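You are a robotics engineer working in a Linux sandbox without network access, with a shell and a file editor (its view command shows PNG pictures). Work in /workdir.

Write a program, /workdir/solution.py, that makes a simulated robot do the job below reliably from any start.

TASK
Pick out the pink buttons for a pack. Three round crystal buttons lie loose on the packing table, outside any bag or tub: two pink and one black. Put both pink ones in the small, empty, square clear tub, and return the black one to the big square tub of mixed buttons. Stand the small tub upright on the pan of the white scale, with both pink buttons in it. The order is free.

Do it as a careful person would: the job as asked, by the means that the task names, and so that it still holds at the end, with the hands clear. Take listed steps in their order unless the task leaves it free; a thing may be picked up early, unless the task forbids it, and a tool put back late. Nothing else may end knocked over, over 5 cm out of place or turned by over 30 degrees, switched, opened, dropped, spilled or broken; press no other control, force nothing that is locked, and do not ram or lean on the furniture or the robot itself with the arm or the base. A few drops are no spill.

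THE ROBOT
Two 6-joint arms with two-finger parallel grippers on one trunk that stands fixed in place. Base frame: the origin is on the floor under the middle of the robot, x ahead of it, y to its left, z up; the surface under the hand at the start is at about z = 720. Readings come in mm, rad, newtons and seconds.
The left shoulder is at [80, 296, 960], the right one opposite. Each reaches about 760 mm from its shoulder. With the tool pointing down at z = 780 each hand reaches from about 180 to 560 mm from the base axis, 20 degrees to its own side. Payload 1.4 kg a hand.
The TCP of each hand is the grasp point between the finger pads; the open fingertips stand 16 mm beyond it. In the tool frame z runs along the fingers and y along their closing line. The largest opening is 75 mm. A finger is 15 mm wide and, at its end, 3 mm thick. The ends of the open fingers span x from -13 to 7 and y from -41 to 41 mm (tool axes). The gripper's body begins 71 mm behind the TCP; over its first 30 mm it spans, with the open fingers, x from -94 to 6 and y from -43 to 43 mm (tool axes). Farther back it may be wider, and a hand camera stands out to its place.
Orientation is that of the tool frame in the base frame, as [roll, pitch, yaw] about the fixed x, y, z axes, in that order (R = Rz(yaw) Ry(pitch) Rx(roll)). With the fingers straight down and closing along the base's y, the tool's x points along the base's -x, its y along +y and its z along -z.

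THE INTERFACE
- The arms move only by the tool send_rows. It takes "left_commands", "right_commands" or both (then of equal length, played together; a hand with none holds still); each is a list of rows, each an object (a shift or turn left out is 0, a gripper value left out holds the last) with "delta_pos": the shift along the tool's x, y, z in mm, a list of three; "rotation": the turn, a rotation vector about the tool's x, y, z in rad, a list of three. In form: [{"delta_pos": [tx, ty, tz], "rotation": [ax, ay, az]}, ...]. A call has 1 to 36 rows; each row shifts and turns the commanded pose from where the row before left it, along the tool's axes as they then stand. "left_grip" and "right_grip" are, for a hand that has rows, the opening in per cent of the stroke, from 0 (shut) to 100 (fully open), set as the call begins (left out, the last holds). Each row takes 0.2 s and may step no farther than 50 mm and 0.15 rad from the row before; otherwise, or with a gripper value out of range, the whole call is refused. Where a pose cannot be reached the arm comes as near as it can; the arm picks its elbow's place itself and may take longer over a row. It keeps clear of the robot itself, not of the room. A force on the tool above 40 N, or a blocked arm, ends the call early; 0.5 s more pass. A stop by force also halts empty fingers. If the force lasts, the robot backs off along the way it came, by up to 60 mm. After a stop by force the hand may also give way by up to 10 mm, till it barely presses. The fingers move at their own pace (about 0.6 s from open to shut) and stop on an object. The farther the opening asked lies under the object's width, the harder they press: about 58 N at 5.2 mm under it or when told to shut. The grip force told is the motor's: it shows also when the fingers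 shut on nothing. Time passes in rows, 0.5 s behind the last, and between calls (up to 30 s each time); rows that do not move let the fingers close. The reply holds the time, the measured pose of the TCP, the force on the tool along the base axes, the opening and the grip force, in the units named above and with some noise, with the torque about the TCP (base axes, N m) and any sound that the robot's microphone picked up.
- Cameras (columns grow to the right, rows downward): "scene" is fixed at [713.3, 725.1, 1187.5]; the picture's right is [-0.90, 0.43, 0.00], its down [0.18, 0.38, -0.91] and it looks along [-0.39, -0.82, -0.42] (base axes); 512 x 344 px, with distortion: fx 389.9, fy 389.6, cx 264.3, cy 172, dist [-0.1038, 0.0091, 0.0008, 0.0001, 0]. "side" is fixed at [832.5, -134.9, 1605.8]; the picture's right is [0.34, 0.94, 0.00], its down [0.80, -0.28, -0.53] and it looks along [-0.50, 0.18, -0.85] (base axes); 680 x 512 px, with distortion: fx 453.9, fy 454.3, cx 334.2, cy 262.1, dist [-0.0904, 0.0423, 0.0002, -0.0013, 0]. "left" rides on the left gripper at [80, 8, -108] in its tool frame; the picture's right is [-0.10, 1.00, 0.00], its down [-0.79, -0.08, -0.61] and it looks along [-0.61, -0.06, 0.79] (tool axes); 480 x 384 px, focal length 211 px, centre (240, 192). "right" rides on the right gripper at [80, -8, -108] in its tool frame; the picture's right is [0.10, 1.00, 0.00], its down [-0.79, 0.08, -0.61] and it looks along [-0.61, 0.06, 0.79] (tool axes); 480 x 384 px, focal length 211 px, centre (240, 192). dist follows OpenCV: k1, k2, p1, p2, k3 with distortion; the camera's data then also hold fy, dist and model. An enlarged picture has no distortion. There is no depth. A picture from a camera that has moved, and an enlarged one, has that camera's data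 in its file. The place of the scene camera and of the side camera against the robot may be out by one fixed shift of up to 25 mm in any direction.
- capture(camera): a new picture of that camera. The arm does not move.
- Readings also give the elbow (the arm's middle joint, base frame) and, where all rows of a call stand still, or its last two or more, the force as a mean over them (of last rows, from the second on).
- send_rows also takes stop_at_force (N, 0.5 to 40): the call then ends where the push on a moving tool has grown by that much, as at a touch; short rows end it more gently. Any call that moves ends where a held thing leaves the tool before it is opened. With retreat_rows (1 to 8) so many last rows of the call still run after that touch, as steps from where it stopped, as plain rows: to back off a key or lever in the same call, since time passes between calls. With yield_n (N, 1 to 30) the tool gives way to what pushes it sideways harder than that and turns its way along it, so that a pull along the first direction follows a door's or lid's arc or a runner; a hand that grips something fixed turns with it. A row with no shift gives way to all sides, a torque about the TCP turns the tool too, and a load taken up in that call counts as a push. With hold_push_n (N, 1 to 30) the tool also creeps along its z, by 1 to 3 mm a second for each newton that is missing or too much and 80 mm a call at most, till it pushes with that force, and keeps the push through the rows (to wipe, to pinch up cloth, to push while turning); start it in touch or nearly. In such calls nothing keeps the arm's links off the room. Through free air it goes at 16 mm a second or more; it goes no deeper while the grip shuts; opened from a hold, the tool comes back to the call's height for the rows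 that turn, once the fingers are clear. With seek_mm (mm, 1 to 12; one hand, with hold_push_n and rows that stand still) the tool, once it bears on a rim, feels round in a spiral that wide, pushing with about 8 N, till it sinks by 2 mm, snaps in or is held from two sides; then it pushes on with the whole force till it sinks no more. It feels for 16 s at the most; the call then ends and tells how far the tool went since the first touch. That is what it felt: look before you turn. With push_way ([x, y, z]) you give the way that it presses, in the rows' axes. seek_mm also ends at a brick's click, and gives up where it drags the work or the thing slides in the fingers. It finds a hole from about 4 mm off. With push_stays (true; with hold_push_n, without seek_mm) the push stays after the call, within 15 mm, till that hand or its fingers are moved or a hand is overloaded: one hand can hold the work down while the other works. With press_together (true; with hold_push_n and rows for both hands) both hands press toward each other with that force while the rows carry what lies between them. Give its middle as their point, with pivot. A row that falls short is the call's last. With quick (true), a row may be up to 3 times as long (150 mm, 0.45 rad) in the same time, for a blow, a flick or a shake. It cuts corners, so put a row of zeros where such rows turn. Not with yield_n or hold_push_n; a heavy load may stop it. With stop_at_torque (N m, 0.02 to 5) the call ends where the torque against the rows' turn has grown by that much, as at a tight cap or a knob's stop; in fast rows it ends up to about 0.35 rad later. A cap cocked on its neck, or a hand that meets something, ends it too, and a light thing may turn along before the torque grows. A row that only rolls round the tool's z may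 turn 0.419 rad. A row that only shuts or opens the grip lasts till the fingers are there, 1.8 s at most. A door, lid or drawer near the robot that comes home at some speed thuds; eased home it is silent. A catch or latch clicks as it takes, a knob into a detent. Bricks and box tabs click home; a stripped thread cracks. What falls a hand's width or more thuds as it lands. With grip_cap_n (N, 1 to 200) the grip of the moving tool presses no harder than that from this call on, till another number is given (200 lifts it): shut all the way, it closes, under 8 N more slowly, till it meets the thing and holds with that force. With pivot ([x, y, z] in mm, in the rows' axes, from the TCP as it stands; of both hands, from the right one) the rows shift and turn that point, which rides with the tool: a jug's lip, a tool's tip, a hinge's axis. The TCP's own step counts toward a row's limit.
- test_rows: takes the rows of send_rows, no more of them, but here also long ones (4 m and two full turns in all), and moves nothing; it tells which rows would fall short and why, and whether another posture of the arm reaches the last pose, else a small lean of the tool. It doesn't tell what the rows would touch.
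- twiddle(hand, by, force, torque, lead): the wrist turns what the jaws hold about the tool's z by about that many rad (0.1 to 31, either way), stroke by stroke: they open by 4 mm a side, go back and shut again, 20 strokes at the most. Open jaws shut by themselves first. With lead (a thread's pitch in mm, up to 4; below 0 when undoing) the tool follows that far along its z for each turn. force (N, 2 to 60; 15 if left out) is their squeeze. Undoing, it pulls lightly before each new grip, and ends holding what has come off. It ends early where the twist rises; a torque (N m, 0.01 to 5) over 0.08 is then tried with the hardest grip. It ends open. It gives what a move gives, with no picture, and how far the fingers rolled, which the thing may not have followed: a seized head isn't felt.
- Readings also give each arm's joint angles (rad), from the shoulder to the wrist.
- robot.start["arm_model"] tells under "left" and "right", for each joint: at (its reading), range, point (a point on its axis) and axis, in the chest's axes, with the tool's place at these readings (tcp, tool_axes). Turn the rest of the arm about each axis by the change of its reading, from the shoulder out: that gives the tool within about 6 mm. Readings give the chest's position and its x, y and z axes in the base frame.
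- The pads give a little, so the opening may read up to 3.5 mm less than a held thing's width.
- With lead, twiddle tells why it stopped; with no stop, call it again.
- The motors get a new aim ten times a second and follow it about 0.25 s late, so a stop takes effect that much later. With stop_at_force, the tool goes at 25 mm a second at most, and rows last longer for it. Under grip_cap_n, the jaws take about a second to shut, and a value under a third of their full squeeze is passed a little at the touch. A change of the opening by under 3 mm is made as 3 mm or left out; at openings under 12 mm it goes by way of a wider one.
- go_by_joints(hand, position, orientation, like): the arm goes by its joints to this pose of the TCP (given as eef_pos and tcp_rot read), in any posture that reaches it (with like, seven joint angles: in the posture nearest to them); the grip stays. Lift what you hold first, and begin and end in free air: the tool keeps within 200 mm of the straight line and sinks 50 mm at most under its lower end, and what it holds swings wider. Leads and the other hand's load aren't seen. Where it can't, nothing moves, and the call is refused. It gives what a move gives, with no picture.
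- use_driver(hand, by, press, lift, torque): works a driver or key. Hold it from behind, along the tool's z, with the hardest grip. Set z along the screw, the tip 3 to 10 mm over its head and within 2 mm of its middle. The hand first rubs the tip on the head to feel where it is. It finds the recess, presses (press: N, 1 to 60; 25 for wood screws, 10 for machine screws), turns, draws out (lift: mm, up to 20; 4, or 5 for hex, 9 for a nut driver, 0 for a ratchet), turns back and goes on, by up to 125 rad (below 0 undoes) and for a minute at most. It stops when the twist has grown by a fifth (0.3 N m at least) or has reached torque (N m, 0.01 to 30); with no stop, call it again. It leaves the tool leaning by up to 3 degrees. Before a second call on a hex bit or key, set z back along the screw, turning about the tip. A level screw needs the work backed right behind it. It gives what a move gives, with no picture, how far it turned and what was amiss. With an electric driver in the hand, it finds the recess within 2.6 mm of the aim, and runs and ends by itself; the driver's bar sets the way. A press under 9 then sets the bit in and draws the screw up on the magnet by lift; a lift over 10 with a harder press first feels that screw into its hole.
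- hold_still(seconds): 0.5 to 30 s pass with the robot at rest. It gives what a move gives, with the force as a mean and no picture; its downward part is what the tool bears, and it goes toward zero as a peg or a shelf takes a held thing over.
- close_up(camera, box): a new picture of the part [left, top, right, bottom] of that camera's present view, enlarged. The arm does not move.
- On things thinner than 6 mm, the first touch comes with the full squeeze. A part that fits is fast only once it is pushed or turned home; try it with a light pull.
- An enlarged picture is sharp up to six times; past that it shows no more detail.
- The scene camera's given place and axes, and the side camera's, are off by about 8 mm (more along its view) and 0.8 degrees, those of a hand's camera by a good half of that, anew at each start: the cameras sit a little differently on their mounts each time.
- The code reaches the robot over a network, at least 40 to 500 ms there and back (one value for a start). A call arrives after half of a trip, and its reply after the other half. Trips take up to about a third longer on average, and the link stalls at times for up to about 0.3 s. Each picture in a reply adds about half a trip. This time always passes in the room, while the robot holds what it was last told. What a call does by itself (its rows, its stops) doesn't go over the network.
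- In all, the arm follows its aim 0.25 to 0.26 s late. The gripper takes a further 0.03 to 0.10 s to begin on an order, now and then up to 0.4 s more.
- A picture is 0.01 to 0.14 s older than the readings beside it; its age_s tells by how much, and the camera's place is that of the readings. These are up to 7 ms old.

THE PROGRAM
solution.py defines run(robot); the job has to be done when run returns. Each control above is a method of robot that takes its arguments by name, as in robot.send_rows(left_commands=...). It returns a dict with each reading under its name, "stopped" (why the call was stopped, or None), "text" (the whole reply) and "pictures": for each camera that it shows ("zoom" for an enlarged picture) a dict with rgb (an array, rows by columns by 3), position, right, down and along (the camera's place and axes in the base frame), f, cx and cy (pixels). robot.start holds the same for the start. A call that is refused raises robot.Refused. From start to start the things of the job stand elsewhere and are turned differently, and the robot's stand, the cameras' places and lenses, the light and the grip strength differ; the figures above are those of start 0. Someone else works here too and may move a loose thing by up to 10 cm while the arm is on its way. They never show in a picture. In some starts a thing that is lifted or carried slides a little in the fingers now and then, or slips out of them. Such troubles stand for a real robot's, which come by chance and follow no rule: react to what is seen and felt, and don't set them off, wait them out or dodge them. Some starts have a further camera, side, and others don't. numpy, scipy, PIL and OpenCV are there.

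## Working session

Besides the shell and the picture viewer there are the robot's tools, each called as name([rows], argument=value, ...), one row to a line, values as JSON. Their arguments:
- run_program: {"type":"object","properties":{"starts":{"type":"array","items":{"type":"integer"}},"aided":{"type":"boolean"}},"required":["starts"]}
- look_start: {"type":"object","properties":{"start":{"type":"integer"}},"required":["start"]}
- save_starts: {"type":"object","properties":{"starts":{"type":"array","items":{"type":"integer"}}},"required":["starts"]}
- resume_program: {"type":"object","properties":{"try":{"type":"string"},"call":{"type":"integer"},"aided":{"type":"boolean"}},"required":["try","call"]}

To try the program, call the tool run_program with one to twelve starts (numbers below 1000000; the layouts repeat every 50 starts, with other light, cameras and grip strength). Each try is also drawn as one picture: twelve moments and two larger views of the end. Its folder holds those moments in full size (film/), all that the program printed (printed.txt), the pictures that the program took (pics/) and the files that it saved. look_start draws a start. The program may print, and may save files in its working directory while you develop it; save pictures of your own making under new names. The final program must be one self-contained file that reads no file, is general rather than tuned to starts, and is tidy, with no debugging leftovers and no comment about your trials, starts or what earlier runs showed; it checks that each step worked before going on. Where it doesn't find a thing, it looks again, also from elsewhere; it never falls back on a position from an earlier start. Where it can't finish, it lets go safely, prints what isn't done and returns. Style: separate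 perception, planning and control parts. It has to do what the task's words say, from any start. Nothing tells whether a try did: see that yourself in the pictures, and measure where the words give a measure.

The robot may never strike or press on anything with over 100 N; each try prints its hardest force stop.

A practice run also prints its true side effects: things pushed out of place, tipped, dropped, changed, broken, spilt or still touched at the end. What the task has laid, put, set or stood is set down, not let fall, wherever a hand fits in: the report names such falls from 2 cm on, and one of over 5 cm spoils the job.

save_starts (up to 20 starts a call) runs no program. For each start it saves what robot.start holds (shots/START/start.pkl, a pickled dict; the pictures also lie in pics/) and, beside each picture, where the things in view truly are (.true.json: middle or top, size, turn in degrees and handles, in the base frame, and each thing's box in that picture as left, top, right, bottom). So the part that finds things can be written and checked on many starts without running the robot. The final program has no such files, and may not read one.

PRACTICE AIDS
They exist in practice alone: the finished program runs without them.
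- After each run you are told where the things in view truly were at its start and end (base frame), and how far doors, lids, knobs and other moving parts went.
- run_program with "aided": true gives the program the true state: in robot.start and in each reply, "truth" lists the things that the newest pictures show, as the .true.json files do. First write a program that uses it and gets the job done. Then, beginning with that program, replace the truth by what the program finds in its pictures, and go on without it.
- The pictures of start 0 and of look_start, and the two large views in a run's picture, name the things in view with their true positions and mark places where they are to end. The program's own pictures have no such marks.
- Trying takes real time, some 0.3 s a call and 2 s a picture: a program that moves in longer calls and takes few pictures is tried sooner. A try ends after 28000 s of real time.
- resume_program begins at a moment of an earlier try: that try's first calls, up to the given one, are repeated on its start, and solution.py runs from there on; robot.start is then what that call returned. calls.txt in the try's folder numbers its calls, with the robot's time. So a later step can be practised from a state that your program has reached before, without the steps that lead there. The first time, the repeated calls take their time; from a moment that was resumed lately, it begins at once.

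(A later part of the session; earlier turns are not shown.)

```bash
cd /workdir && cat src/d_buttons.py src/e_outlines.py
```

```text
# ---- Buttons -----------------------------------------------------------------------------------------

@dataclass
class Spot:
    """A small round thing seen lying by itself."""
    colour: str
    position: np.ndarray
    width: float
    view: View
    pixel: np.ndarray


def button_outline(view, centre, count=36, grow=0.0):
    """Points of a button's silhouette as seen from the view, carried onto its middle plane, and their normals."""
    sight = centre - view.position
    slant = np.hypot(sight[0], sight[1]) / max(-sight[2], 1.0)
    bearing = np.arctan2(sight[1], sight[0])
    angles = np.linspace(0, 2 * np.pi, count, endpoint=False)
    along = max(BUTTON_RADIUS + 0.9 * slant, 0.72 * BUTTON_RADIUS + BUTTON_HEIGHT / 2 * slant) + grow
    across = BUTTON_RADIUS + grow
    points = np.c_[along * np.cos(angles), across * np.sin(angles), np.zeros(count)]
    normals = np.c_[np.cos(angles) / along, np.sin(angles) / across, np.zeros(count)]
    normals /= np.linalg.norm(normals, axis=1, keepdims=True)
    return points @ turn(UP * bearing).T, normals @ turn(UP * bearing).T


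def find_spots(view, region):
    """Pink or black discs of about a button's size that have bare table around them."""
    plan = Plan(view, region, BUTTON_Z, 1.0)
    image, ground = log_image(plan.rgb), log_image(cv2.medianBlur(plan.rgb, 45))
    change = image - ground
    evidence = np.maximum(-change[..., 1], 2.5 * (change[..., 0] - change[..., 1]))
    evidence = cv2.GaussianBlur(evidence, (0, 0), 3.0) * plan.valid
    peaks = (evidence > 0.2) & (evidence == cv2.dilate(evidence, np.ones((15, 15)))) & (ground[..., 1] > 3.5)
    spots = []
    for row, column in zip(*np.nonzero(peaks)):
        spot = examine_spot(view, plan.point(row, column))
        if spot is not None and all(flat_distance(spot.position, other.position) > 8 for other in spots):
            spots.append(spot)
    return spots


def examine_spot(view, guess):
    """The spot at `guess`, if its shape, colour and surroundings are those of a loose button."""
    if view.pixel_size(guess) > 3.2 or view.position[2] - guess[2] < 0.25 * flat_distance(view.position, guess):
        return None
    patch = Plan(view, around(guess, 32), BUTTON_Z, 0.5)

    def disc(grow):
        corners = (button_outline(view, guess, grow=grow)[0] + guess)[:, :2] - patch.origin
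        canvas = np.zeros(patch.valid.shape, np.uint8)
        return cv2.fillConvexPoly(canvas, np.rint(corners[:, ::-1] / patch.step).astype(np.int32), 1) > 0

    core, ring = disc(-1.0), disc(12.0) & ~disc(6.0)
    if not patch.valid[disc(2.0)].all() or patch.valid[ring].mean() < 0.6:
        return None
    ring &= patch.valid
    image = log_image(cv2.GaussianBlur(patch.rgb, (0, 0), 1.0))
    change = image - np.median(image[ring], axis=0)
    redness, dimming = change[..., 0] - change[..., 1], 1 - np.exp(change[..., 1])
    colour = "pink" if np.percentile(redness[core], 70) > 0.13 else "black"
    signal = redness if colour == "pink" else dimming
    level = np.percentile(signal[core], 75)
    mask = (signal > (0.35 if colour == "pink" else 0.6) * level) & patch.valid
    labels = cv2.connectedComponents(mask.astype(np.uint8))[1]
    blob = np.isin(labels, labels[core & mask])
    tinted = np.ptp(change, axis=2) > 0.16
    if level < (0.13 if colour == "pink" else 0.5) or (blob & ring).any() or (mask | tinted)[ring].mean() > 0.25:
        return None
    red, green, blue = np.median(change[blob], axis=0)
    if (blue - green < 0.03 or blue > red + 0.03) if colour == "pink" else np.ptp([red, green, blue]) > 0.3:
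        return None
    moments = cv2.moments(cv2.convexHull(cv2.findNonZero(blob.astype(np.uint8))))
    if moments["m00"] < 100 or blob.sum() < 0.6 * moments["m00"]:
        return None
    spread = np.array([[moments["mu02"], moments["mu11"]], [moments["mu11"], moments["mu20"]]]) / moments["m00"]
    expected = np.cov(button_outline(view, guess)[0][:, :2].T, bias=True) / 2 / patch.step ** 2
    narrow, wide = np.sqrt(np.sort(np.linalg.eigvals(np.linalg.solve(expected, spread)).real))
    if narrow < 0.65 or wide > 1.7 or wide > 1.5 * narrow:
        return None
    position = patch.point(moments["m01"] / moments["m00"], moments["m10"] / moments["m00"])
    return Spot(colour, position, 2 * BUTTON_RADIUS * np.sqrt(narrow * wide), view, view.project(position))


def fit_button(view, guess, colour, reach, sizes=(1.0,)):
    """The place near `guess`, and the relative size, at which a button's silhouette best fits; and how well."""
    image = log_image(view.rgb)
    signal = image[..., 0] - image[..., 1] if colour == "pink" else -image.mean(axis=2)
    outline, normals = button_outline(view, guess)
    gap = max(0.5, 0.9 * view.pixel_size(guess))
    signal = cv2.GaussianBlur(signal, (0, 0), max(0.6, 0.5 * gap / view.pixel_size(guess)))
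    contrast = 0.2 if colour == "pink" else 0.6

    def scores(centres, scales):
        edge = centres[:, None] + scales[:, None, None] * outline
        inner, outer = (map_coordinates(signal, np.moveaxis(view.project(edge + sign * gap * normals), -1, 0)[::-1],
                                        order=1, mode="nearest") for sign in (-1, 1))
        return np.tanh((inner - outer) / contrast).mean(axis=1)

    best, size = np.array(guess, float), 1.0
    for span, step in ((reach, 0.8), (0.8, 0.2)):
        shifts = np.arange(-span, span + step / 2, step)
        tried = sizes if step > 0.5 or len(sizes) == 1 else size + np.arange(-0.04, 0.05, 0.02)
        grid = np.array(list(itertools.product(shifts, shifts, tried)))
        values = scores(best + grid * [1, 1, 0], grid[:, 2])
        best, size = best + grid[values.argmax()] * [1, 1, 0], grid[values.argmax(), 2]
    return best, size, values.max()


def pinks_in(view, tub):
    """The places, in the tub's frame, of the pink buttons on its floor."""
    plan = Plan(view, around(tub.position, 75), tub.position[2] + BUTTON_HEIGHT, 0.5)
    floor = (tub.outside(plan.points) < -4) & plan.valid
    image = log_image(cv2.GaussianBlur(plan.rgb, (0, 0), 1.5))
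    redness = image[..., 0] - image[..., 1]
    redness -= np.median(redness[floor])
    mask = floor & (redness > max(0.09, 0.35 * np.percentile(redness[floor], 99)))
    mask = cv2.morphologyEx(mask.astype(np.uint8), cv2.MORPH_CLOSE, np.ones((9, 9), np.uint8))
    _, _, stats, centres = cv2.connectedComponentsWithStats(mask)
    one = cv2.contourArea(button_outline(view, tub.position)[0][:, :2].astype(np.float32)) / plan.step ** 2
    return [tub.local(plan.point(row, column)) for area, (column, row) in zip(stats[1:, cv2.CC_STAT_AREA], centres[1:])
            for _ in range(int(area / one + 0.55))]


# ---- Tubs and scale ----------------------------------------------------------------------------------

@dataclass(frozen=True)
class Loop:
    """A level rectangle with rounded corners, in the frame of the thing that it belongs to."""
    length: float
    width: float
    corner: float
    height: float
    centre: tuple = (0.0, 0.0)
    near_side_only: bool = False

    def trace(self, count):
        """Evenly spaced points along the loop and the outward normals there."""
        angles = np.linspace(0, 2 * np.pi, 160, endpoint=False) + np.pi / 160
        normals = np.c_[np.cos(angles), np.sin(angles)]
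        dense = np.sign(normals) * (np.array([self.length, self.width]) / 2 - self.corner) + self.corner * normals
        dense, normals = np.vstack([dense, dense[:1]]), np.vstack([normals, normals[:1]])
        run = np.r_[0, np.cumsum(np.linalg.norm(np.diff(dense, axis=0), axis=1))]
        at = (np.arange(count) + 0.5) * run[-1] / count
        x, y, u, v = (np.interp(at, run, column) for column in np.hstack([dense, normals]).T)
        return np.c_[x + self.centre[0], y + self.centre[1], np.full(count, self.height)], np.c_[u, v, np.zeros(count)]


# How well an amount of speckle suits a thing's inside, as the points of a curve.
PLAIN, HEAPED, EITHER = ((0.2, 0.5), (1, 0)), ((0.25, 0.5), (0, 1)), ((0, 1), (1, 1))


@dataclass(frozen=True)
class Shape:
    """A kind of thing: its lines (first the upper edge), the turn after which it looks the same, the slope of its
    walls, how speckled it is inside, and a dark mark on it."""
    name: str
    loops: tuple
    period: float
    draft: float = 0.0
    filling: tuple = PLAIN
    mark: Loop = None

    def trace(self, eye=(0.0, 0.0, 0.0)):
        """The points and normals of the lines that show to an eye at that place in the thing's frame."""
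        parts = []
        for loop in self.loops:
            points, normals = loop.trace(64 if loop.length > 100 else 32)
            shows = (((eye - points) * normals).sum(axis=1) > 70) | (not loop.near_side_only)
            parts.append((points[shows], normals[shows]))
        return tuple(map(np.vstack, zip(*parts)))


SMALL_TUB = Shape("small tub", (Loop(109, 109, 17, 49), Loop(87, 87, 8, 2)), np.pi / 2, 0.23)
BIG_TUB = Shape("big tub", (Loop(183, 195, 14, 67), Loop(165, 177, 8, 1, near_side_only=True)), np.pi, 0.13, HEAPED)
OBLONG_TUB = Shape("oblong tub", (Loop(185, 129, 14, 49),), np.pi, 0.2, EITHER)
TARE_KEY, DISPLAY = Loop(18, 18, 9, 19, (-86, -55)), Loop(24, 60, 2, 18, (-86, 0))
PAN_CENTRE = np.array([18.0, 0.0, 18.0])
SCALE = Shape("scale", (Loop(220, 170, 20, 17), DISPLAY, TARE_KEY), 2 * np.pi, mark=TARE_KEY)
BUTTONS = {colour: Shape(colour, (Loop(14, 14, 7, BUTTON_HEIGHT),), np.pi) for colour in ("pink", "black")}


@dataclass(eq=False)
class Thing:
    """A shape standing on the table."""
    shape: Shape
    position: np.ndarray
    yaw: float = 0.0

    def place(self, points):
        return np.asarray(points, float) @ turn(UP * self.yaw).T + self.position

    def local(self, points):
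        return (np.asarray(points, float) - self.position) @ turn(UP * self.yaw)

    def outside(self, points):
        """The level distance of points from the upper edge: negative inside it."""
        edge = self.shape.loops[0]
        beyond = np.abs(self.local(points)[..., :2]) - (np.array([edge.length, edge.width]) / 2 - edge.corner)
        return np.linalg.norm(np.maximum(beyond, 0), axis=-1) + np.minimum(beyond.max(axis=-1), 0) - edge.corner

    def stands_like(self, other, radius, angle):
        turned = wrap(self.yaw - other.yaw, self.shape.period if self.shape.mark else np.pi / 2)
        return self.shape is other.shape and flat_distance(self.position, other.position) < radius and abs(turned) < angle

    def distance(self, points, hollow=False):
        """The distance of points from the thing as a solid, or from its walls alone."""
        above = points[..., 2] - self.position[2] - self.shape.loops[0].height
        beside = self.outside(points) - self.shape.draft * np.minimum(above, 0)
        beside = np.abs(beside) if hollow else beside
        return np.where(above > 0, np.hypot(np.maximum(beside, 0), above), np.maximum(beside, above))


@dataclass(eq=False)
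class Match:
    """A thing fitted to a view: points of the thing, and the pixel and normal of the line that each lies on."""
    thing: Thing
    view: View
    score: float
    points: np.ndarray
    pixels: np.ndarray
    normals: np.ndarray


class Texture:
    """Per pixel of a view: `lines`, whose modulus tells how cleanly a line runs there and whose argument is twice
    the angle of its normal, and `speckle`, which is near 1 in a heap of buttons and 0 on plain things."""

    def __init__(self, view):
        self.grey = cv2.GaussianBlur(log_image(view.rgb).mean(axis=2), (0, 0), 1.0)
        gradient = cv2.Sobel(self.grey, cv2.CV_32F, 1, 0) + 1j * cv2.Sobel(self.grey, cv2.CV_32F, 0, 1)
        parts = (gradient ** 2).real, (gradient ** 2).imag, np.abs(gradient) ** 2
        real, imaginary, energy = (cv2.GaussianBlur(part, (0, 0), 2.0) for part in parts)
        floor = 3 * np.percentile(energy[view.free > 0], 25) + 2e-4
        self.lines = (real + 1j * imaginary) / (energy + floor) * view.free
        real, imaginary, energy = (cv2.GaussianBlur(part, (0, 0), 3.0) for part in parts)
        disorder = energy - np.hypot(real, imaginary)
        self.speckle = disorder / (disorder + floor + 0.01)


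def propose_outlines(view, texture, shape, region, ground):
    """The places and turns at which four straight lines best suit the sides of the shape's upper edge."""
    edge = shape.loops[0]
    step = 1.0 + edge.width / 100
    plan = Plan(view, region, ground + edge.height, step)
    sampled = plan.sample(texture.lines.real) + 1j * plan.sample(texture.lines.imag)
    normal = np.dstack([np.cos(np.angle(sampled) / 2), np.sin(np.angle(sampled) / 2)])
    along_x, along_y = ((change * normal).sum(axis=2) for change in np.gradient(plan.pixels, axis=(0, 1)))
    level = np.abs(sampled) * np.exp(2j * np.arctan2(along_y, along_x))
    size, middle = int(np.hypot(*level.shape)), (np.array(level.shape[::-1]) - 1) / 2
    window = (int(0.7 * edge.width / step),) * 2
    share = cv2.blur(plan.valid.astype(np.float32), window)
    speckle = cv2.blur(plan.sample(texture.speckle) * plan.valid, window) / (share + 1e-3)
    filling = np.minimum(np.interp(speckle, *shape.filling), share > 0.3).astype(np.float32)
    found = []
    for yaw in np.arange(0, min(shape.period, np.pi), np.radians(4)):
        spin = np.array([[np.cos(yaw), np.sin(yaw)], [-np.sin(yaw), np.cos(yaw)]])
        to_plan = np.c_[spin, middle - spin @ [size / 2, size / 2]]
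        facing = (level * np.exp(-2j * yaw)).real
        sides = []
        for axis, (reach, span) in enumerate(((edge.length, edge.width), (edge.width, edge.length))):
            evidence = np.where(plan.valid, np.abs(level) * (np.maximum(facing * (1 - 2 * axis), 0)
                                                             / (np.abs(level) + 1e-6)) ** 6, 0.3).astype(np.float32)
            evidence = cv2.warpAffine(evidence, to_plan, (size, size), flags=cv2.WARP_INVERSE_MAP)
            straight, slack = int((span - 2 * edge.corner) / step) | 1, int(0.04 * reach / step) * 2 + 1
            evidence = cv2.blur(evidence, (1, straight) if axis else (straight, 1))
            evidence = cv2.dilate(evidence, np.ones((1, slack) if axis else (slack, 1)))
            sides += [np.roll(evidence, sign * round(reach / 2 / step), axis) for sign in (-1, 1)]
        score = cv2.blur(np.prod(np.array(sides) + 0.05, axis=0), (3, 3))
        score *= cv2.warpAffine(filling, to_plan, (size, size), flags=cv2.WARP_INVERSE_MAP)
        for _ in range(2):
            _, best, _, peak = cv2.minMaxLoc(score)
            column, row = to_plan @ [*peak, 1]
            found.append((best, Thing(shape, at_height(plan.point(row, column), ground), yaw)))
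            cv2.circle(score, peak, 15, 0, -1)
    chosen = []
    for _, thing in sorted(found, key=lambda item: -item[0]):
        if all(flat_distance(thing.position, other.position) > 20 or abs(wrap(thing.yaw - other.yaw, np.pi / 2)) > 0.2
               for other in chosen):
            chosen.append(thing)
    return chosen[:5]


def fit_outline(view, texture, thing, looseness=1.0):
    """Move the thing onto the lines near it. It may also rise and lean a little, since the camera's pose is unsure."""
    model, normals = thing.shape.trace(thing.local(view.position))
    spread = np.array([8.0, 8.0, 0.08, 8.0, 0.04, 0.04]) * looseness

    def posed(change, points):
        lean = turn([change[4], change[5], change[2]])
        return (thing.place(points) - thing.position) @ lean.T + thing.position + change[[0, 1, 3]]

    pixels = view.project(thing.place(model))
    tangents = view.project(thing.place(model + np.cross(UP, normals))) - pixels
    across = tangents[:, ::-1] * [1, -1] / np.maximum(np.linalg.norm(tangents, axis=1, keepdims=True), 1e-6)
    slopes = np.array([((view.project(posed(0.1 * change, model)) - pixels) * across).sum(axis=1) * 10
                       for change in np.diag(spread)])
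    reach = int(25 / view.pixel_size(thing.position)) + 2
    probes = np.moveaxis(pixels[:, None] + np.arange(-reach, reach + 1)[:, None] * across[:, None], -1, 0)[::-1]
    sampled = map_coordinates(texture.lines, probes, order=1) * ((across @ [1, -1j]) ** 2)[:, None]
    profiles = np.abs(sampled) * np.maximum(np.cos(np.angle(sampled)), 0) ** 4
    if thing.shape.filling is HEAPED:  # the far rim stands clear of the heap, whose own edge must not pass for it
        far = ((thing.local(view.position) - model) * normals).sum(axis=1) < -40
        profiles[far] *= 1 - map_coordinates(texture.speckle, probes[:, far], order=1)
    seen = view.sees(thing.place(model))
    if seen.mean() < 0.4:
        return None

    def support(changes, blur):
        smooth = gaussian_filter1d(profiles[seen], blur / view.pixel_size(thing.position), axis=1)
        columns = changes @ slopes[:, seen] + reach
        return map_coordinates(smooth, [np.broadcast_to(np.arange(seen.sum()), columns.shape), columns], order=1)

    best, moves = np.zeros(6), np.array(list(itertools.product((0, -1, 1), repeat=6)))
    for stride in (0.5, 0.5, 0.5, 0.25, 0.25, 0.25, 0.12, 0.12, 0.06, 0.06):
        changes = best + stride * moves
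        values = support(changes, max(1.0, 5 * stride)).mean(axis=1) - 0.01 * (changes[:, 3:] ** 2).sum(axis=1)
        best = changes[values.argmax()]
    fits = np.zeros(len(model))
    fits[seen] = support(best[None], 0.5)[0]
    change, good = best * spread, fits > 0.4
    fitted = Thing(thing.shape, thing.position + [change[0], change[1], 0.0], thing.yaw + change[2])
    score = np.where(seen, fits, 0.25).mean() - 0.01 * (best[3:] ** 2).sum()

    def read(image, points):
        points = posed(change, points)
        values = map_coordinates(image, view.project(points).T[::-1], order=1)[view.sees(points)]
        return np.median(values) if len(values) > 0.3 * len(points) else np.nan

    interior = np.vstack([model[:64] * [size, size, 0.7] for size in (0.15, 0.35, 0.55)])
    if not np.interp(read(texture.speckle, interior), *thing.shape.filling) > 0.5:
        return None
    if thing.shape.mark:
        rim, outward = thing.shape.mark.trace(16)
        if not read(texture.grey, rim + 5 * outward) - read(texture.grey, rim - 3 * outward) > 0.25:
            score *= 0.5
    return Match(fitted, view, score, model[good], view.project(posed(change, model[good])), across[good])


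def find_outline(view, texture, shape, region, looseness=1.0, ground=TABLE_Z):
    """The best fits of a shape in a view, best first."""
    matches = []
    for proposal in propose_outlines(view, texture, shape, region, ground):
        turns = np.arange(0, shape.period - 0.1, np.pi if shape.mark else np.pi / 2)
        fits = [fit_outline(view, texture, Thing(shape, proposal.position, proposal.yaw + extra), looseness)
                for extra in turns]
        matches += sorted(filter(None, fits), key=lambda match: -match.score)[:1]
    return sorted(matches, key=lambda match: -match.score)
```

```bash
cd /workdir && cat src/f_world.py src/g_plan.py
```

```text
# ---- What is known of the table ----------------------------------------------------------------------

def spot_match(spot):
    thing = Thing(BUTTONS[spot.colour], at_height(spot.position, TABLE_Z))
    return Match(thing, spot.view, 1.0, np.tile([0, 0, BUTTON_HEIGHT / 2], (2, 1)), np.tile(spot.pixel, (2, 1)), np.eye(2))


def support(group):
    return sum(match.score - 0.5 for match in group)


def groups_of(matches, radius):
    """The matches sorted into groups that show one thing each, once per view; the best supported come first."""
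    def members(seed):
        return list({match.view: match for match in left if match.thing.stands_like(seed.thing, radius, 0.25)}.values())

    groups, left = [], sorted(matches, key=lambda match: match.score)
    while left:
        groups.append(max(map(members, left[::-1]), key=support))
        left = [match for match in left if match not in groups[-1]]
    return groups


class World:
    """Where the things stand, worked out together with the errors of the arms from all that is seen and felt."""

    def __init__(self, models):
        self.models = models
        self.things = {}
        self.buttons = []
        self.matches = []
        self.fingertips = {}
        self.touches = {side: [] for side in models}

    def add_fingertips(self, view, pixels):
        toes = TOE + np.outer([-1, 1], [0, view.opening / 2 + 1.25, 0]) - [0, 0, 0.5]
        self.fingertips[view.model.side] = toes, (pixels - view.centre) / view.focal

    def add_touch(self, view):
        """Count a view that was taken with the fingers' ends on the table."""
        self.touches[view.model.side].append(view.reading)
        self.adjust()

    def adjust(self):
        """Least squares over the things' places and the arms' errors, with little weight on what disagrees."""
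        things = list(dict.fromkeys(match.thing for match in self.matches))
        models = list(self.models.values())
        parts = [self._residuals(model, things) for model in models]
        spread = np.concatenate([model.ERROR_SPREAD for model in models] + [[100.0, 100.0, 1.0]] * len(things))
        places = np.array([(*thing.position[:2], thing.yaw) for thing in things]).ravel()
        state = np.concatenate([model.errors for model in models] + [places])
        prior = np.concatenate([np.zeros(len(state) - len(places)), places])
        group = np.concatenate([labels + 1000 * index for index, (_, labels) in enumerate(parts)])

        def residuals(values):
            *errors, where = np.split(values, len(ArmModel.ERROR_SPREAD) * np.arange(1, len(models) + 1))
            for model, own in zip(models, errors):
                model.errors = own
            return np.concatenate([function(where.reshape(-1, 3)) for function, _ in parts])

        for tolerance in (12, 6, 3, 2, 2):
            error = residuals(state)
            weight = (1 + np.bincount(group, error ** 2)[group] / tolerance ** 2) ** -0.5
            slopes = np.array([(residuals(state + 1e-3 * change) - error) * 1e3 * weight for change in np.diag(spread)])
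            pull = slopes @ (error * weight) + (state - prior) / spread
            state = state - spread * np.linalg.solve(slopes @ slopes.T + np.eye(len(state)), pull)
        residuals(state)
        for thing, (x, y, yaw) in zip(things, state[len(state) - len(places):].reshape(-1, 3)):
            thing.position, thing.yaw = np.array([x, y, thing.position[2]]), yaw

    def _residuals(self, model, things):
        """One arm's misfits, in units of their noise, as a function of the things' places; and their groups."""
        matches = [match for match in self.matches if match.view.model is model]
        touches = self.touches[model.side]
        toes, toe_rays = self.fingertips.get(model.side, (np.zeros((0, 3)), np.zeros((0, 2))))
        if not matches:
            return lambda places: np.zeros(0), np.zeros(0, int)
        readings = [np.array(column) for column in zip(*[match.view.reading for match in matches], *touches)]
        counts = np.array([len(match.points) for match in matches])
        owner = np.repeat(np.arange(len(matches)), counts)
        which = np.array([things.index(match.thing) for match in matches])[owner]
        height = np.array([match.thing.position[2] for match in matches])[owner]
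        points, normals = (np.vstack([getattr(match, name) for match in matches]) for name in ("points", "normals"))
        rays = np.vstack([(match.pixels - match.view.centre) / match.view.focal for match in matches])
        distance = np.array([np.linalg.norm(match.view.position - match.thing.position) for match in matches])
        weight = (distance / (0.3 + 0.005 * distance) * np.sqrt(np.minimum(6 / counts, 1)))[owner]

        def function(places):
            tcp, tool = model.true_tool(*readings)
            lens, camera = model.camera(tcp[:len(matches)], tool[:len(matches)])
            placed = apply(turn(np.outer(places[:, 2], UP))[which], points) + np.c_[places[which, :2], height]
            seen = apply(camera.transpose(0, 2, 1)[owner], placed - lens[owner])
            mount, mount_axes = model.camera(np.zeros(3), np.eye(3))
            tips = (toes - mount) @ mount_axes
            return np.concatenate([((seen[:, :2] / seen[:, 2:] - rays) * normals).sum(axis=1) * weight,
                                   (tcp[:, 2] + np.minimum(tool @ TOE, tool @ HEEL)[:, 2] - TABLE_Z)[len(matches):],
                                   (tips[:, :2] / tips[:, 2:] - toe_rays).ravel() * 700])

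        return function, np.r_[owner, len(matches) + np.arange(len(touches) + toe_rays.size)]

    def is_loose(self, spot, margin=0.0):
        """Whether the spot lies on the bare table: not on the scale, in a tub or behind the heap."""
        sight = spot.view.position - spot.position
        line = spot.position + np.outer(np.linspace(0, 30, 6) / sight[2], sight)
        return all(thing.outside(line if shape is BIG_TUB else line[:1]).min() > margin - (0 if shape is SCALE else 10)
                   for shape, thing in self.things.items())

    def take_survey(self, views):
        """Find all things afresh in views that cover the table, ever more strictly as the arms' errors become known."""
        textures = {view: Texture(view) for view in views}
        spots = [spot for view in views for spot in find_spots(view, WORK_AREA)]
        self.things = {}
        for looseness, radius, search in ((1.0, 65, True), (0.7, 45, True), (0.5, 30, False), (0.4, 25, False)):
            known, self.things, self.matches = self.things, {}, []
            for view in views:
                view.locate()
            for shape in (SCALE, SMALL_TUB, BIG_TUB) + ((OBLONG_TUB,) if known else ()):
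                found = [fit_outline(view, textures[view], known[shape], looseness) for view in views if shape in known]
                found += [match for view in views if search
                          for match in find_outline(view, textures[view], shape, WORK_AREA, looseness)[:2]]
                groups = groups_of([match for match in found if match and match.score > 0.55
                                    and all(other.outside(match.thing.position) > 40 for other in self.things.values())], radius)
                if groups and support(groups[0]) > 0.15:
                    self.things[shape] = self._adopt(groups[0])
            for spot in spots:
                spot.position = spot.view.point_at(spot.pixel, BUTTON_Z)
            groups = groups_of([spot_match(spot) for spot in spots if self.is_loose(spot, radius - 30)], radius)
            self.buttons = [self._adopt(group) for colour, count in (("pink", 2), ("black", 1))
                            for group in [group for group in groups if group[0].thing.shape.name == colour][:count]]
            self.adjust()

    def sight(self, view, thing):
        """Find a thing again near its last place, and learn from it; False if it does not show."""
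        match = self._seek(view, thing)
        if match is None:
            return False
        self._attach(match, thing)
        self.adjust()
        view.locate()
        now = (self._seek(view, thing) or match).thing
        if not now.stands_like(thing, 5, 0.08):
            former = replace(thing)
            for earlier in self.matches[:-1]:
                earlier.thing = former if earlier.thing is thing else earlier.thing
            thing.position = now.position
            thing.yaw += wrap(now.yaw - thing.yaw, thing.shape.period if thing.shape.mark else np.pi / 2)
        return True

    def _seek(self, view, thing):
        if thing in self.buttons:
            found = [spot_match(spot) for spot in find_spots(view, around(thing.position, 160))
                     if spot.colour == thing.shape.name and self.is_loose(spot)
                     and all(other is thing or flat_distance(spot.position, other.position) > 16 for other in self.buttons)]
            return min(found, key=lambda match: flat_distance(match.thing.position, thing.position), default=None)
        texture = Texture(view)
        found = [match for match in [fit_outline(view, texture, thing, 0.6)] if match and match.score > 0.55]
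        if not found or found[0].score < 0.7:
            rivals = find_outline(view, texture, thing.shape, around(thing.position, 240), 0.6, thing.position[2])
            found += [match for match in rivals if match.score > 0.62]
        return max(found, key=lambda match: match.score, default=None)

    def _adopt(self, matches):
        thing = max(matches, key=lambda match: match.score).thing
        for match in matches:
            self._attach(match, thing)
        return thing

    def _attach(self, match, thing):
        """Count the match as a sight of this thing, whichever way round its symmetry let it be fitted."""
        quarters = round((match.thing.yaw - thing.yaw) / (np.pi / 2))
        match.points = match.points @ turn(UP * quarters * np.pi / 2).T
        if quarters % 2:
            edge = thing.shape.loops[0]
            match.points = match.points * [edge.length / edge.width, edge.width / edge.length, 1]
        match.thing = thing
        self.matches.append(match)


# ======================================================================================================
# Planning
# ======================================================================================================

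BUTTON_OPENING, WALL_OPENING = 28.0, 26.0
PINCH_DEPTH = 10.0

# The robot's own beam and shoulders, as opposite corners of boxes.
ROBOT_BOXES = np.array([[(-100, -400, 805), (157, 400, 852)], [(0, 250, 850), (123, 350, 1100)],
                        [(0, -350, 850), (123, -250, 1100)]], float)


def box_points(low, high, spacing=16.0):
    ticks = [np.linspace(a, b, int((b - a) / spacing) + 2) for a, b in zip(low, high)]
    points = np.array(list(itertools.product(*ticks)))
    return points[((points == low) | (points == high)).any(axis=1)]


def hand_points(opening):
    """Points all over the fingers, the gripper's body, the wrist and the camera, in the tool frame."""
    fingers = []
    for z in np.linspace(16, -62, 11):
        back, thickness = (np.interp(-z, (-16, 8, 62), values) for values in ((-5, -23, -94), (3, 8, 26)))
        fingers += [(x, sign * (opening / 2 + y), z) for x in np.linspace(7, back, int((7 - back) / 10) + 2)
                    for y in (0, thickness) for sign in (-1, 1)]
    return np.vstack([fingers, box_points((-94, -49, -101), (6, 49, -66)), box_points((62, -19, -146), (110, 19, -96)),
                      box_points((-12, -10, -146), (62, 10, -116)),                      box_points((-76, -32, -220), (-12, 32, -101), 30.0)])


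def pad_window(tilt):
    """The stretch ahead of the fingers' corner on the table over which the pads reach down to a button's girdle."""
    girdle, slope = BUTTON_HEIGHT / 2, np.abs(tilt)
    under_end = np.minimum(girdle / np.tan(slope + 1e-3), TOE[0] - HEEL[0])
    return np.where(tilt > 0, [-girdle * np.tan(slope), under_end], [-under_end, girdle * np.tan(slope + 0.5)])


def button_grasp(place, angles):
    """The pose with the fingers' ends on the surface at `place` and the middle of the pads at a button there."""
    yaw, tilt = angles[..., 0], angles[..., 1]
    corner = np.where(tilt[..., None] > 0, TOE, HEEL)
    return pose_with(corner, place - heading(yaw) * pad_window(tilt).mean(axis=0)[..., None], angles)


def combinations(*ranges):
    return np.array(list(itertools.product(*ranges)), float)


def height_over(thing):
    """A height for the TCP at which the fingers pass over the thing."""
    return thing.position[2] + thing.shape.loops[0].height + 40


class Setback(Exception):
    """A step cannot be done or did not go as planned; the job goes on from what is seen next."""


class Planner:
    """Chooses one hand's poses and paths by the arm's reach and by the room around the hand.

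    Each choice comes with a cost, which is infinite when nothing will do.
    """

    def __init__(self, model, world):
        self.model, self.world = model, world

    def assess(self, poses, points, entering=None, loose=()):
        """For each pose: the joints' margin, and the room between those points of the tool and everything else."""
        joints, margin = self.model.inverse(poses)
        tcp, axes = self.model.forward(joints)[:2]
        as_read, placed = points @ axes.transpose(0, 2, 1) + tcp[:, None], carried(poses, points)
        distances = [thing.distance(placed, hollow=thing is entering) for thing in self.world.things.values()]
        distances += [button.distance(placed) + 8 for button in loose]
        for low, high in ROBOT_BOXES:
            beyond = np.maximum(low - as_read, as_read - high)
            distances.append(np.linalg.norm(np.maximum(beyond, 0), axis=-1) + np.minimum(beyond.max(axis=-1), 0) + 6)
        return margin, np.min(distances, axis=(0, 2))

    def rate(self, goals, top, points, entering=None, loose=()):
        """The cost of coming down to each goal along the fingers from the height `top`."""
        cost = np.full(len(goals), np.inf)
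        chosen = np.flatnonzero(self.model.inverse(goals)[1] > 0.03)
        if len(chosen):
            heights = [goals[chosen, 2] * (1 - share) + top * share for share in (0, 0.2, 0.5, 1)]
            margin, room = np.min([self.assess(withdrawn(goals[chosen], z), points, entering, loose) for z in heights], 0)
            cramp = (np.maximum(22 - room, 0) / 7) ** 2 + (np.maximum(0.2 - margin, 0) / 0.12) ** 2
            cost[chosen] = np.where((margin > 0) & (room > 0), cramp, np.inf)
        stretch = np.linalg.norm(goals[:, :2] - self.model.points[0, :2], axis=1)
        return cost + (wrap(goals[:, 3] - self.model.bearing(goals)) / 1.2) ** 2 + ((stretch - 300) / 250) ** 2

    def angles_toward(self, place, tilts, yaw_step=10):
        yaws = self.model.bearing(place) + np.radians(np.arange(-110, 111, yaw_step))
        return combinations(yaws[np.abs(yaws) < 2.8], np.radians(tilts), [0.0])

    def pick(self, button, failed=()):
        """How to take a button, preferably not in a way that has failed."""
        goals = button_grasp(button.position, self.angles_toward(button.position, (-28, -20, 8, 13, 18, 23, 28, 33, 38, 43)))
        others = [other for other in self.world.buttons if other is not button]
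        cost = self.rate(goals, TABLE_Z + 95, hand_points(BUTTON_OPENING), loose=others) + np.abs(goals[:, 4] - 0.14) / 0.2
        for pose in failed:
            cost += 3 * np.exp(-(((goals - pose)[:, 3:] / 0.3) ** 2).sum(axis=1))
        return cost.min(), goals[cost.argmin()]

    def deposit(self, tub, taken=()):
        """How to set a button down in a tub, as deep as the hand fits and away from the places (tub's frame) taken."""
        span = np.linspace(-1, 1, 5) * (tub.shape.loops[0].width / 2 - 32)
        angles = self.angles_toward(tub.position, (-20, 6, 15, 24, 33, 42), 22)
        for height in (6, 20, 34):
            spots = np.repeat(combinations(span, span, [height]), len(angles), axis=0)
            goals = button_grasp(tub.place(spots), np.tile(angles, (len(span) ** 2, 1)))
            cost = self.rate(goals, height_over(tub), hand_points(BUTTON_OPENING)[::2], entering=tub)
            cost += np.abs(goals[:, 4] - 0.1) / 0.4 + (spots[:, :2] ** 2).sum(axis=1) / span[-1] ** 2 / 2
            for spot in taken:
                cost += 4 * (np.linalg.norm((spots - spot)[:, :2], axis=1) < 21)
            if cost.min() < 12:
                break
        return cost.min() + height / 3, goals[cost.argmin()]

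    def pinches(self, tub):
        """Poses with the jaws on either side of the middle of one of the tub's walls."""
        edge, goals = tub.shape.loops[0], []
        for quarter, tub_side, tilt in combinations(range(4), (-1, 1), np.radians([-20, -10, 0, 8, 16, 24, 32, 40])):
            yaw = wrap(tub.yaw + quarter * np.pi / 2)
            wall = tub.position - tub_side * heading(yaw + np.pi / 2) * (edge.width / 2 - tub.shape.draft * PINCH_DEPTH)
            goals.append([*(wall + UP * (edge.height - PINCH_DEPTH)), yaw, tilt, tub_side * np.arctan(tub.shape.draft)])
        return np.array([goal for goal in goals if abs(goal[3]) < 2.8])

    def stand(self, pinch, tub, places):
        """How to stand the tub, held in that pinch, on one of these places: the earlier, the better."""
        angles = self.angles_toward(places[0], [0.0]) + [0, pinch[4], pinch[5]]
        foot = (tub.position - pinch[:3]) @ tool_axes(pinch[3:])
        goals = np.vstack([pose_with(foot, place, angles) for place in places])
        cost = self.rate(goals, goals[0, 2] + 50, hand_points(WALL_OPENING)[::2]) + np.repeat(range(len(places)), len(angles))
        return cost.min(), goals[cost.argmin()]

    def viewpoints(self, place, distance):
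        """Poses from which the camera has the place well in view, best first and unlike each other."""
        angles = self.angles_toward(place, (-15, 0, 10, 20, 30, 40, 48), 20)
        ahead = self.model.mount_position + self.model.mount_axes @ [0.0, -0.38, 0.925] * distance
        goals = pose_with(ahead, place, angles)
        margin, room = self.assess(goals, hand_points(FULL_OPENING))
        cost = np.abs(goals[:, 4] - 0.1) / 0.3 + wrap(goals[:, 3] - self.model.bearing(place)) ** 2
        cost[(margin < 0.03) | (room < 25) | (goals[:, 2] < TABLE_Z + 80)] = np.inf
        chosen = []
        while cost.min() < np.inf and len(chosen) < 3:
            chosen.append(goals[cost.argmin()])
            cost[np.linalg.norm(goals[:, 3:] - chosen[-1][3:], axis=1) < 0.45] = np.inf
        return chosen

    def route(self, start, goal, points, shunned=()):
        """A short, clear path; if there is one, a path on which the TCP keeps from over the shunned things."""
        paths = [[start, goal]]
        for x, y, rise in combinations(range(250, 600, 60), range(-360, 361, 60), (0, 50, 110)):
            legs = flat_distance(start, (x, y)), flat_distance(goal, (x, y))
            via = start + (goal - start) * legs[0] / sum(legs)
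            paths.append([start, np.r_[x, y, max(start[2], goal[2]) + rise, via[3:]], goal])
        for rise in (0, 40, 80):
            paths.append([start, *(raised(end, max(start[2], goal[2]) + rise - end[2]) for end in (start, goal)), goal])
        paths.sort(key=lambda path: np.linalg.norm(np.diff(path, axis=0)[:, :3] * [1, 1, 2], axis=1).sum())
        needed = min(*self.assess(np.array([start, goal]), points)[1], 20) - 2
        for avoided in (shunned, ()):
            for path in paths:
                poses = subdivided(path, 25.0)
                if all(thing.outside(poses[:, :3]).min() > min(20, thing.outside(poses[[0, -1], :3]).min() - 2)
                       for thing in avoided):
                    margin, room = self.assess(poses, points)
                    if margin.min() > -0.15 and room.min() > needed:
                        return path[1:]
        raise Setback(f"the {self.model.side} hand has no clear way")
```

```bash
cd /workdir && cat src/m_arm.py src/n_job.py
```

```text
# ======================================================================================================
# Control
# ======================================================================================================

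class Arm:
    """Moves one arm to true poses and takes its pictures.

    The joints are soft and stick, so each is aimed past its goal by as much as it now lags, and by its slack when it
    has to turn round.
    """
    SLACK = np.array([0.006, 0.015, 0.008, 0.007, 0.009, 0.005])

    def __init__(self, robot, model, world):
        self.robot, self.model, self.side = robot, model, model.side
        self.plan = Planner(model, world)
        self.note(robot.start)
        self.aimed_axes, self.sense = self.reading[1], np.zeros(6)
        self.asked_opening = FULL_OPENING

    def note(self, reply):
        self.joints = np.array(reply[f"{self.side}_joint angles"], float)[self.model.used]
        self.reading = tool_reading(reply, self.side)
        self.opening = reply[f"{self.side}_width"]

    @property
    def pose(self):
        tcp, axes = self.model.true_tool(self.joints[None], *(part[None] for part in self.reading))
        return pose_of(tcp[0], axes[0])

    def send(self, rows, **options):
        for first in range(0, len(rows), 36):
            try:
                reply = self.robot.send_rows(**{f"{self.side}_commands": rows[first:first + 36]}, **options)
            except self.robot.Refused as refusal:
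                raise Setback(f"a move of the {self.side} arm was refused: {refusal}")
            self.note(reply)
            if reply["stopped"]:
                self.aimed_axes, self.sense = self.reading[1], np.zeros(6)
                raise Setback(f"the {self.side} arm was stopped: {reply['stopped']}")

    def shift(self, poses):
        """Shift and turn the commanded pose as these poses do, of which the first is where the joints now put the tool."""
        poses[:, 3] = np.unwrap(poses[:, 3])
        poses = subdivided(poses, 45.0)
        lag = rotation_between(self.reading[1], self.aimed_axes)
        swing = turn(np.outer(self.model.bearing(poses) - self.model.bearing(poses[0]), UP))
        axes = tool_axes(poses[:, 3:])
        axes = turn(swing @ lag) @ axes @ axes[0].T @ self.reading[1]
        into_tool = axes[:-1].transpose(0, 2, 1)
        shifts, turns = apply(into_tool, np.diff(poses[:, :3], axis=0)), Rotation.from_matrix(into_tool @ axes[1:])
        self.aimed_axes = axes[-1]
        self.send([{"delta_pos": shift.tolist(), "rotation": rotation.tolist()}
                   for shift, rotation in zip(shifts, turns.as_rotvec())])

    def go(self, path, stride=32.0, within=None):
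        """Go through the poses and, if asked, correct until the last is met that closely."""
        joints = self.model.inverse(subdivided([self.pose, *path], stride))[0]
        aims, sense = [self.joints], self.sense
        for goal, step in zip(joints[1:], np.diff(joints, axis=0)):
            self.sense = np.where(np.abs(step) > 0.0015, np.sign(step), self.sense)
            aims.append(self.joints + goal - joints[0] + (self.sense - sense) * self.SLACK / 2)
        self.shift(np.array([pose_of(*tool) for tool in zip(*self.model.forward(np.array(aims))[:2])]))
        for _ in range(5 if within else 0):
            if np.linalg.norm((self.pose - path[-1])[:3]) < within:
                return
            self.go(path[-1:], stride)
        if within and np.linalg.norm((self.pose - path[-1])[:3]) > within + 15:
            raise Setback(f"the {self.side} arm falls short of its goal")

    def lower(self, goal):
        """Go straight down to the goal in short steps; True if the hand comes to bear on something before that."""
        missed = 0.0
        while self.pose[2] > goal[2] + 0.7:
            height = self.pose[2] - goal[2]
            step = min(3.5, height + 1.0)
            self.go([raised(goal, height - step)])
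            sunk = goal[2] + height - self.pose[2]
            missed = 0.0 if sunk > 0.3 * step else missed + step - sunk
            if missed > 8:
                self.shift(raised(pose_of(*self.reading), np.array([0.0, missed])))
                return True
        return False

    def grip(self, opening, force=20.0):
        """Open or shut the jaws where the hand stands."""
        if opening != self.asked_opening:
            self.asked_opening = opening
            self.send([{"delta_pos": [0.0, 0.0, 0.0]}] * (2 if opening else 5), grip_cap_n=force,
                      **{f"{self.side}_grip": 100 * opening / FULL_OPENING})

    def picture(self, box):
        return self.robot.close_up(camera=self.side, box=[int(edge) for edge in box])["pictures"]["zoom"]

    def view(self, picture):
        return HandView(picture, self.model, self.joints, self.opening)

    def look(self):
        """The half of the camera's view that the gripper leaves free, twice enlarged."""
        return self.view(stitch(self.picture((0, 0, 240, 192)), self.picture((240, 0, 480, 192))))

    def look_past_fingers(self):
        return self.view(self.picture((50, 0, 430, 304)))

    def look_at_toes(self):
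        return self.view(self.picture((170, 95, 310, 207)))


# Poses of the left hand, in mm and degrees; the right hand's are their mirror images.
PARKED = (250, 430, 980, 25, 0)
SWEEPS = (((290, 310, 980, 0, 9), (270, 220, 990, 0, 0), (290, 130, 970, -85, 14), (350, 130, 990, -25, 15),
           (480, 130, 940, -28, 36), (420, 150, 970, 25, 24), (380, 300, 960, 12, 24)),
          ((270, 300, 930, -10, 0), (280, 120, 930, -30, 0), (380, 40, 910, -45, 18), (520, 200, 900, -10, 30),
           (420, 230, 910, -15, 12), (400, 360, 920, 10, 20)))
HOVER_Z = TABLE_Z + 95
BUTTON_WIDTHS = (9.0, 16.0)


def mirrored(entry, side):
    x, y, z, yaw, tilt = entry
    return np.array([x, y * SIDES[side], z, np.radians(yaw) * SIDES[side], np.radians(tilt), 0.0])


class Job:
    """The steps of the job. Each looks before it acts and checks what it has done."""

    def __init__(self, robot):
        self.world = World({side: ArmModel(robot.start, side) for side in SIDES})
        self.arms = [Arm(robot, model, self.world) for model in self.world.models.values()]
        self.parked = set()
        self.failed_grasps = []
        self.packed = []
        self.returned = self.weighed = False

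    # ---- Moving about --------------------------------------------------------------------------------

    def park(self, arm):
        if arm not in self.parked:
            arm.go(arm.plan.route(arm.pose, mirrored(PARKED, arm.side), hand_points(arm.opening)))
            self.parked.add(arm)

    def travel(self, arm, goal, within=6.0, load=None, shunned=()):
        """Take the hand to a pose in free air, with the other one out of the way."""
        for other in self.arms:
            if other is not arm:
                self.park(other)
        self.parked.discard(arm)
        points = hand_points(arm.opening) if load is None else np.vstack([hand_points(arm.opening), load])
        arm.go(arm.plan.route(arm.pose, goal, points, shunned), 32.0 if arm.asked_opening else 20.0, within)

    def rise(self, arm, z):
        if arm.pose[2] < z:
            arm.go([withdrawn(arm.pose, z)], 20.0, within=8.0)

    # ---- Looking -------------------------------------------------------------------------------------

    def sweep(self, entries):
        views = []
        for arm in self.arms:
            arm.grip(FULL_OPENING)
            toes = []
            for entry in entries:
                self.travel(arm, mirrored(entry, arm.side), within=None)
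                views.append(arm.look())
                if arm.side not in self.world.fingertips:
                    toes.append(arm.picture((160, 110, 320, 238)))
                    pixels = find_fingertips(toes) if len(toes) > 2 else None
                    if pixels is not None:
                        self.world.add_fingertips(arm.view(toes[-1]), pixels)
        return views

    def survey(self):
        views = []
        for entries in SWEEPS:
            views += self.sweep(entries)
            self.world.take_survey(views)
            if len(self.world.buttons) == 3 and all(shape in self.world.things for shape in (SMALL_TUB, BIG_TUB, SCALE)):
                return

    def inspect(self, arm, thing):
        """Look at a thing from above, from several sides if need be; gives the view that shows it."""
        for distance in np.array([240, 320]) + 0.6 * thing.shape.loops[0].length:
            for pose in arm.plan.viewpoints(thing.position, distance)[:2]:
                self.travel(arm, pose, within=None)
                view = arm.look()
                if self.world.sight(view, thing):
                    return view
        raise Setback(f"the {thing.shape.name} is not where it was")

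    def come_over(self, arm, thing, choose, top, **travel):
        """Bring the hand over the goal that `choose` gives for the thing, until a look shows the thing still there."""
        for _ in range(4):
            cost, goal = choose()
            if cost == np.inf:
                raise Setback(f"the {arm.side} hand cannot get at the {thing.shape.name}")
            self.travel(arm, withdrawn(goal, top), **travel)
            before = replace(thing)
            if not self.world.sight(arm.look_past_fingers(), thing):
                self.inspect(arm, thing)
            elif thing.stands_like(before, 20, 0.15):
                return np.r_[thing.place(before.local(goal[:3])), goal[3] + thing.yaw - before.yaw, goal[4:]]
        raise Setback(f"the {thing.shape.name} does not show from near by")

    # ---- Buttons -------------------------------------------------------------------------------------

    def holds_button(self, arm):
        return arm.asked_opening == 0 and BUTTON_WIDTHS[0] < arm.opening < BUTTON_WIDTHS[1]

    def straddle(self, arm, button, angles):
        """Feel for the table beside the button, and correct until a picture shows the button between the pads."""
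        place, floor = button.position, TABLE_Z - 18
        arm.go([raised(button_grasp(place, angles), 22)], 20.0)
        for _ in range(5):
            arm.lower(button_grasp(at_height(place, floor), angles))
            pose = arm.pose
            corner = lowest_corner(pose)
            floor = corner[2] if floor < TABLE_Z - 17 else min(floor, corner[2])
            view = arm.look_at_toes()
            seen, size, score = fit_button(view, at_height(corner, floor + BUTTON_HEIGHT / 2)
                                           + 3 * heading(pose[3]), button.shape.name, 16.0, (0.9, 1.0, 1.1))
            if score < 0.45:
                raise Setback(f"the {button.shape.name} button does not show between the fingers")
            ahead, aside, _ = (seen - corner) @ turn(UP * pose[3])
            near, far = pad_window(pose[4])
            NOTE('straddle', corner=corner - button.position, floor=floor, ahead=ahead, aside=aside, window=(near, far), size=size, score=score, angles=np.degrees(pose[3:] - angles))
            if abs(ahead - (near + far) / 2) < 0.3 * (far - near) and abs(aside) < 4:
                return view
            place = seen
            arm.go([raised(pose, 9)])
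        raise Setback(f"the fingers do not settle beside the {button.shape.name} button")

    def pick(self, button):
        arm = min(self.arms, key=lambda arm: arm.plan.pick(button, self.failed_grasps)[0])
        arm.grip(BUTTON_OPENING)
        self.inspect(arm, button)
        goal = self.come_over(arm, button, lambda: arm.plan.pick(button, self.failed_grasps), HOVER_Z)
        self.failed_grasps.append(goal)
        view = self.straddle(arm, button, goal[3:])
        arm.grip(0.0)
        if not self.holds_button(arm):
            raise Setback(f"the fingers missed the {button.shape.name} button")
        self.world.add_touch(view)
        arm.go([raised(arm.pose, 12)], 10.0)
        self.rise(arm, HOVER_Z)
        self.failed_grasps.pop()
        self.world.buttons.remove(button)
        return arm

    def set_down(self, arm, tub, taken=()):
        """Lower the button into a tub until it bears, and let go."""
        others = [thing for thing in self.world.things.values() if thing is not tub]
        goal = self.come_over(arm, tub, lambda: arm.plan.deposit(tub, taken), height_over(tub), shunned=others)
        arm.go([withdrawn(goal, height_over(tub))], within=3.0)
        arm.go([withdrawn(goal, goal[2] + 22)], 15.0)
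        arm.lower(raised(goal, -14))
        NOTE('set_down', corner=tub.local(lowest_corner(arm.pose)), opening=arm.opening)
        if not self.holds_button(arm):
            raise Setback("the button has left the fingers")
        arm.grip(BUTTON_OPENING - 4)
        self.rise(arm, height_over(tub))

    def loose_button(self, colour):
        return [button for button in self.world.buttons if button.shape.name == colour][0]

    def pack_pink(self):
        tub = self.world.things[SMALL_TUB]
        arm = self.pick(self.loose_button("pink"))
        self.set_down(arm, tub, self.packed)
        self.packed = pinks_in(self.inspect(arm, tub), tub)
        NOTE('packed', places=np.array(self.packed))

    def return_black(self):
        arm = self.pick(self.loose_button("black"))
        self.set_down(arm, self.world.things[BIG_TUB])
        self.returned = True

    # ---- The small tub -------------------------------------------------------------------------------

    def weigh(self):
        tub, scale, arm = self.world.things[SMALL_TUB], self.world.things[SCALE], self.arms[1]
        arm.grip(WALL_OPENING)
        self.inspect(arm, scale)
        self.inspect(arm, tub)

        def choose():
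            pinches = arm.plan.pinches(tub)
            cost = arm.plan.rate(pinches, height_over(tub), hand_points(WALL_OPENING), tub) + np.abs(pinches[:, 4]) / 0.4
            for index in np.flatnonzero(cost < np.inf):
                cost[index] += arm.plan.stand(pinches[index], tub, [scale.place(PAN_CENTRE)])[0]
            return cost.min(), pinches[cost.argmin()]

        pinch = self.come_over(arm, tub, choose, height_over(tub))
        arm.go([withdrawn(pinch, height_over(tub))], within=2.5)
        arm.go([pinch], 12.0, within=3.0)
        arm.look_past_fingers()
        arm.grip(0.0, 15.0)
        arm.look_past_fingers()
        pinch = np.r_[arm.pose[:3], pinch[3:]]
        load = (tub.place(tub.shape.trace()[0]) - pinch[:3]) @ tool_axes(pinch[3:])
        goal = arm.plan.stand(pinch, tub, [scale.place(PAN_CENTRE)])[1]
        del self.world.things[SMALL_TUB]
        arm.go([raised(pinch, 42)], 10.0, within=5.0)
        NOTE('lifted', opening=arm.opening)
        arm.look_past_fingers()
        self.travel(arm, raised(goal, 26), 4.0, load)
        arm.look_past_fingers()
        arm.lower(raised(goal, -20))
        NOTE('stood', off=arm.pose - goal)
        arm.look_past_fingers()
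        arm.grip(WALL_OPENING)
        tub.position, tub.yaw = scale.place(PAN_CENTRE), goal[3]
        self.rise(arm, height_over(tub))
        self.world.things[SMALL_TUB] = tub
        self.packed = pinks_in(self.inspect(arm, tub), tub)
        NOTE('weighed', at=scale.local(tub.position), places=np.array(self.packed))


def run(robot):
    job = Job(robot)
    job.survey()
    for step in (job.pack_pink, job.pack_pink, job.return_black, job.weigh):
        try:
            step()
        except Setback as setback:
            print(setback)
            for arm in job.arms:
                arm.grip(BUTTON_OPENING)
                job.rise(arm, HOVER_Z + 20)
    for arm in job.arms:
        job.park(arm)
```

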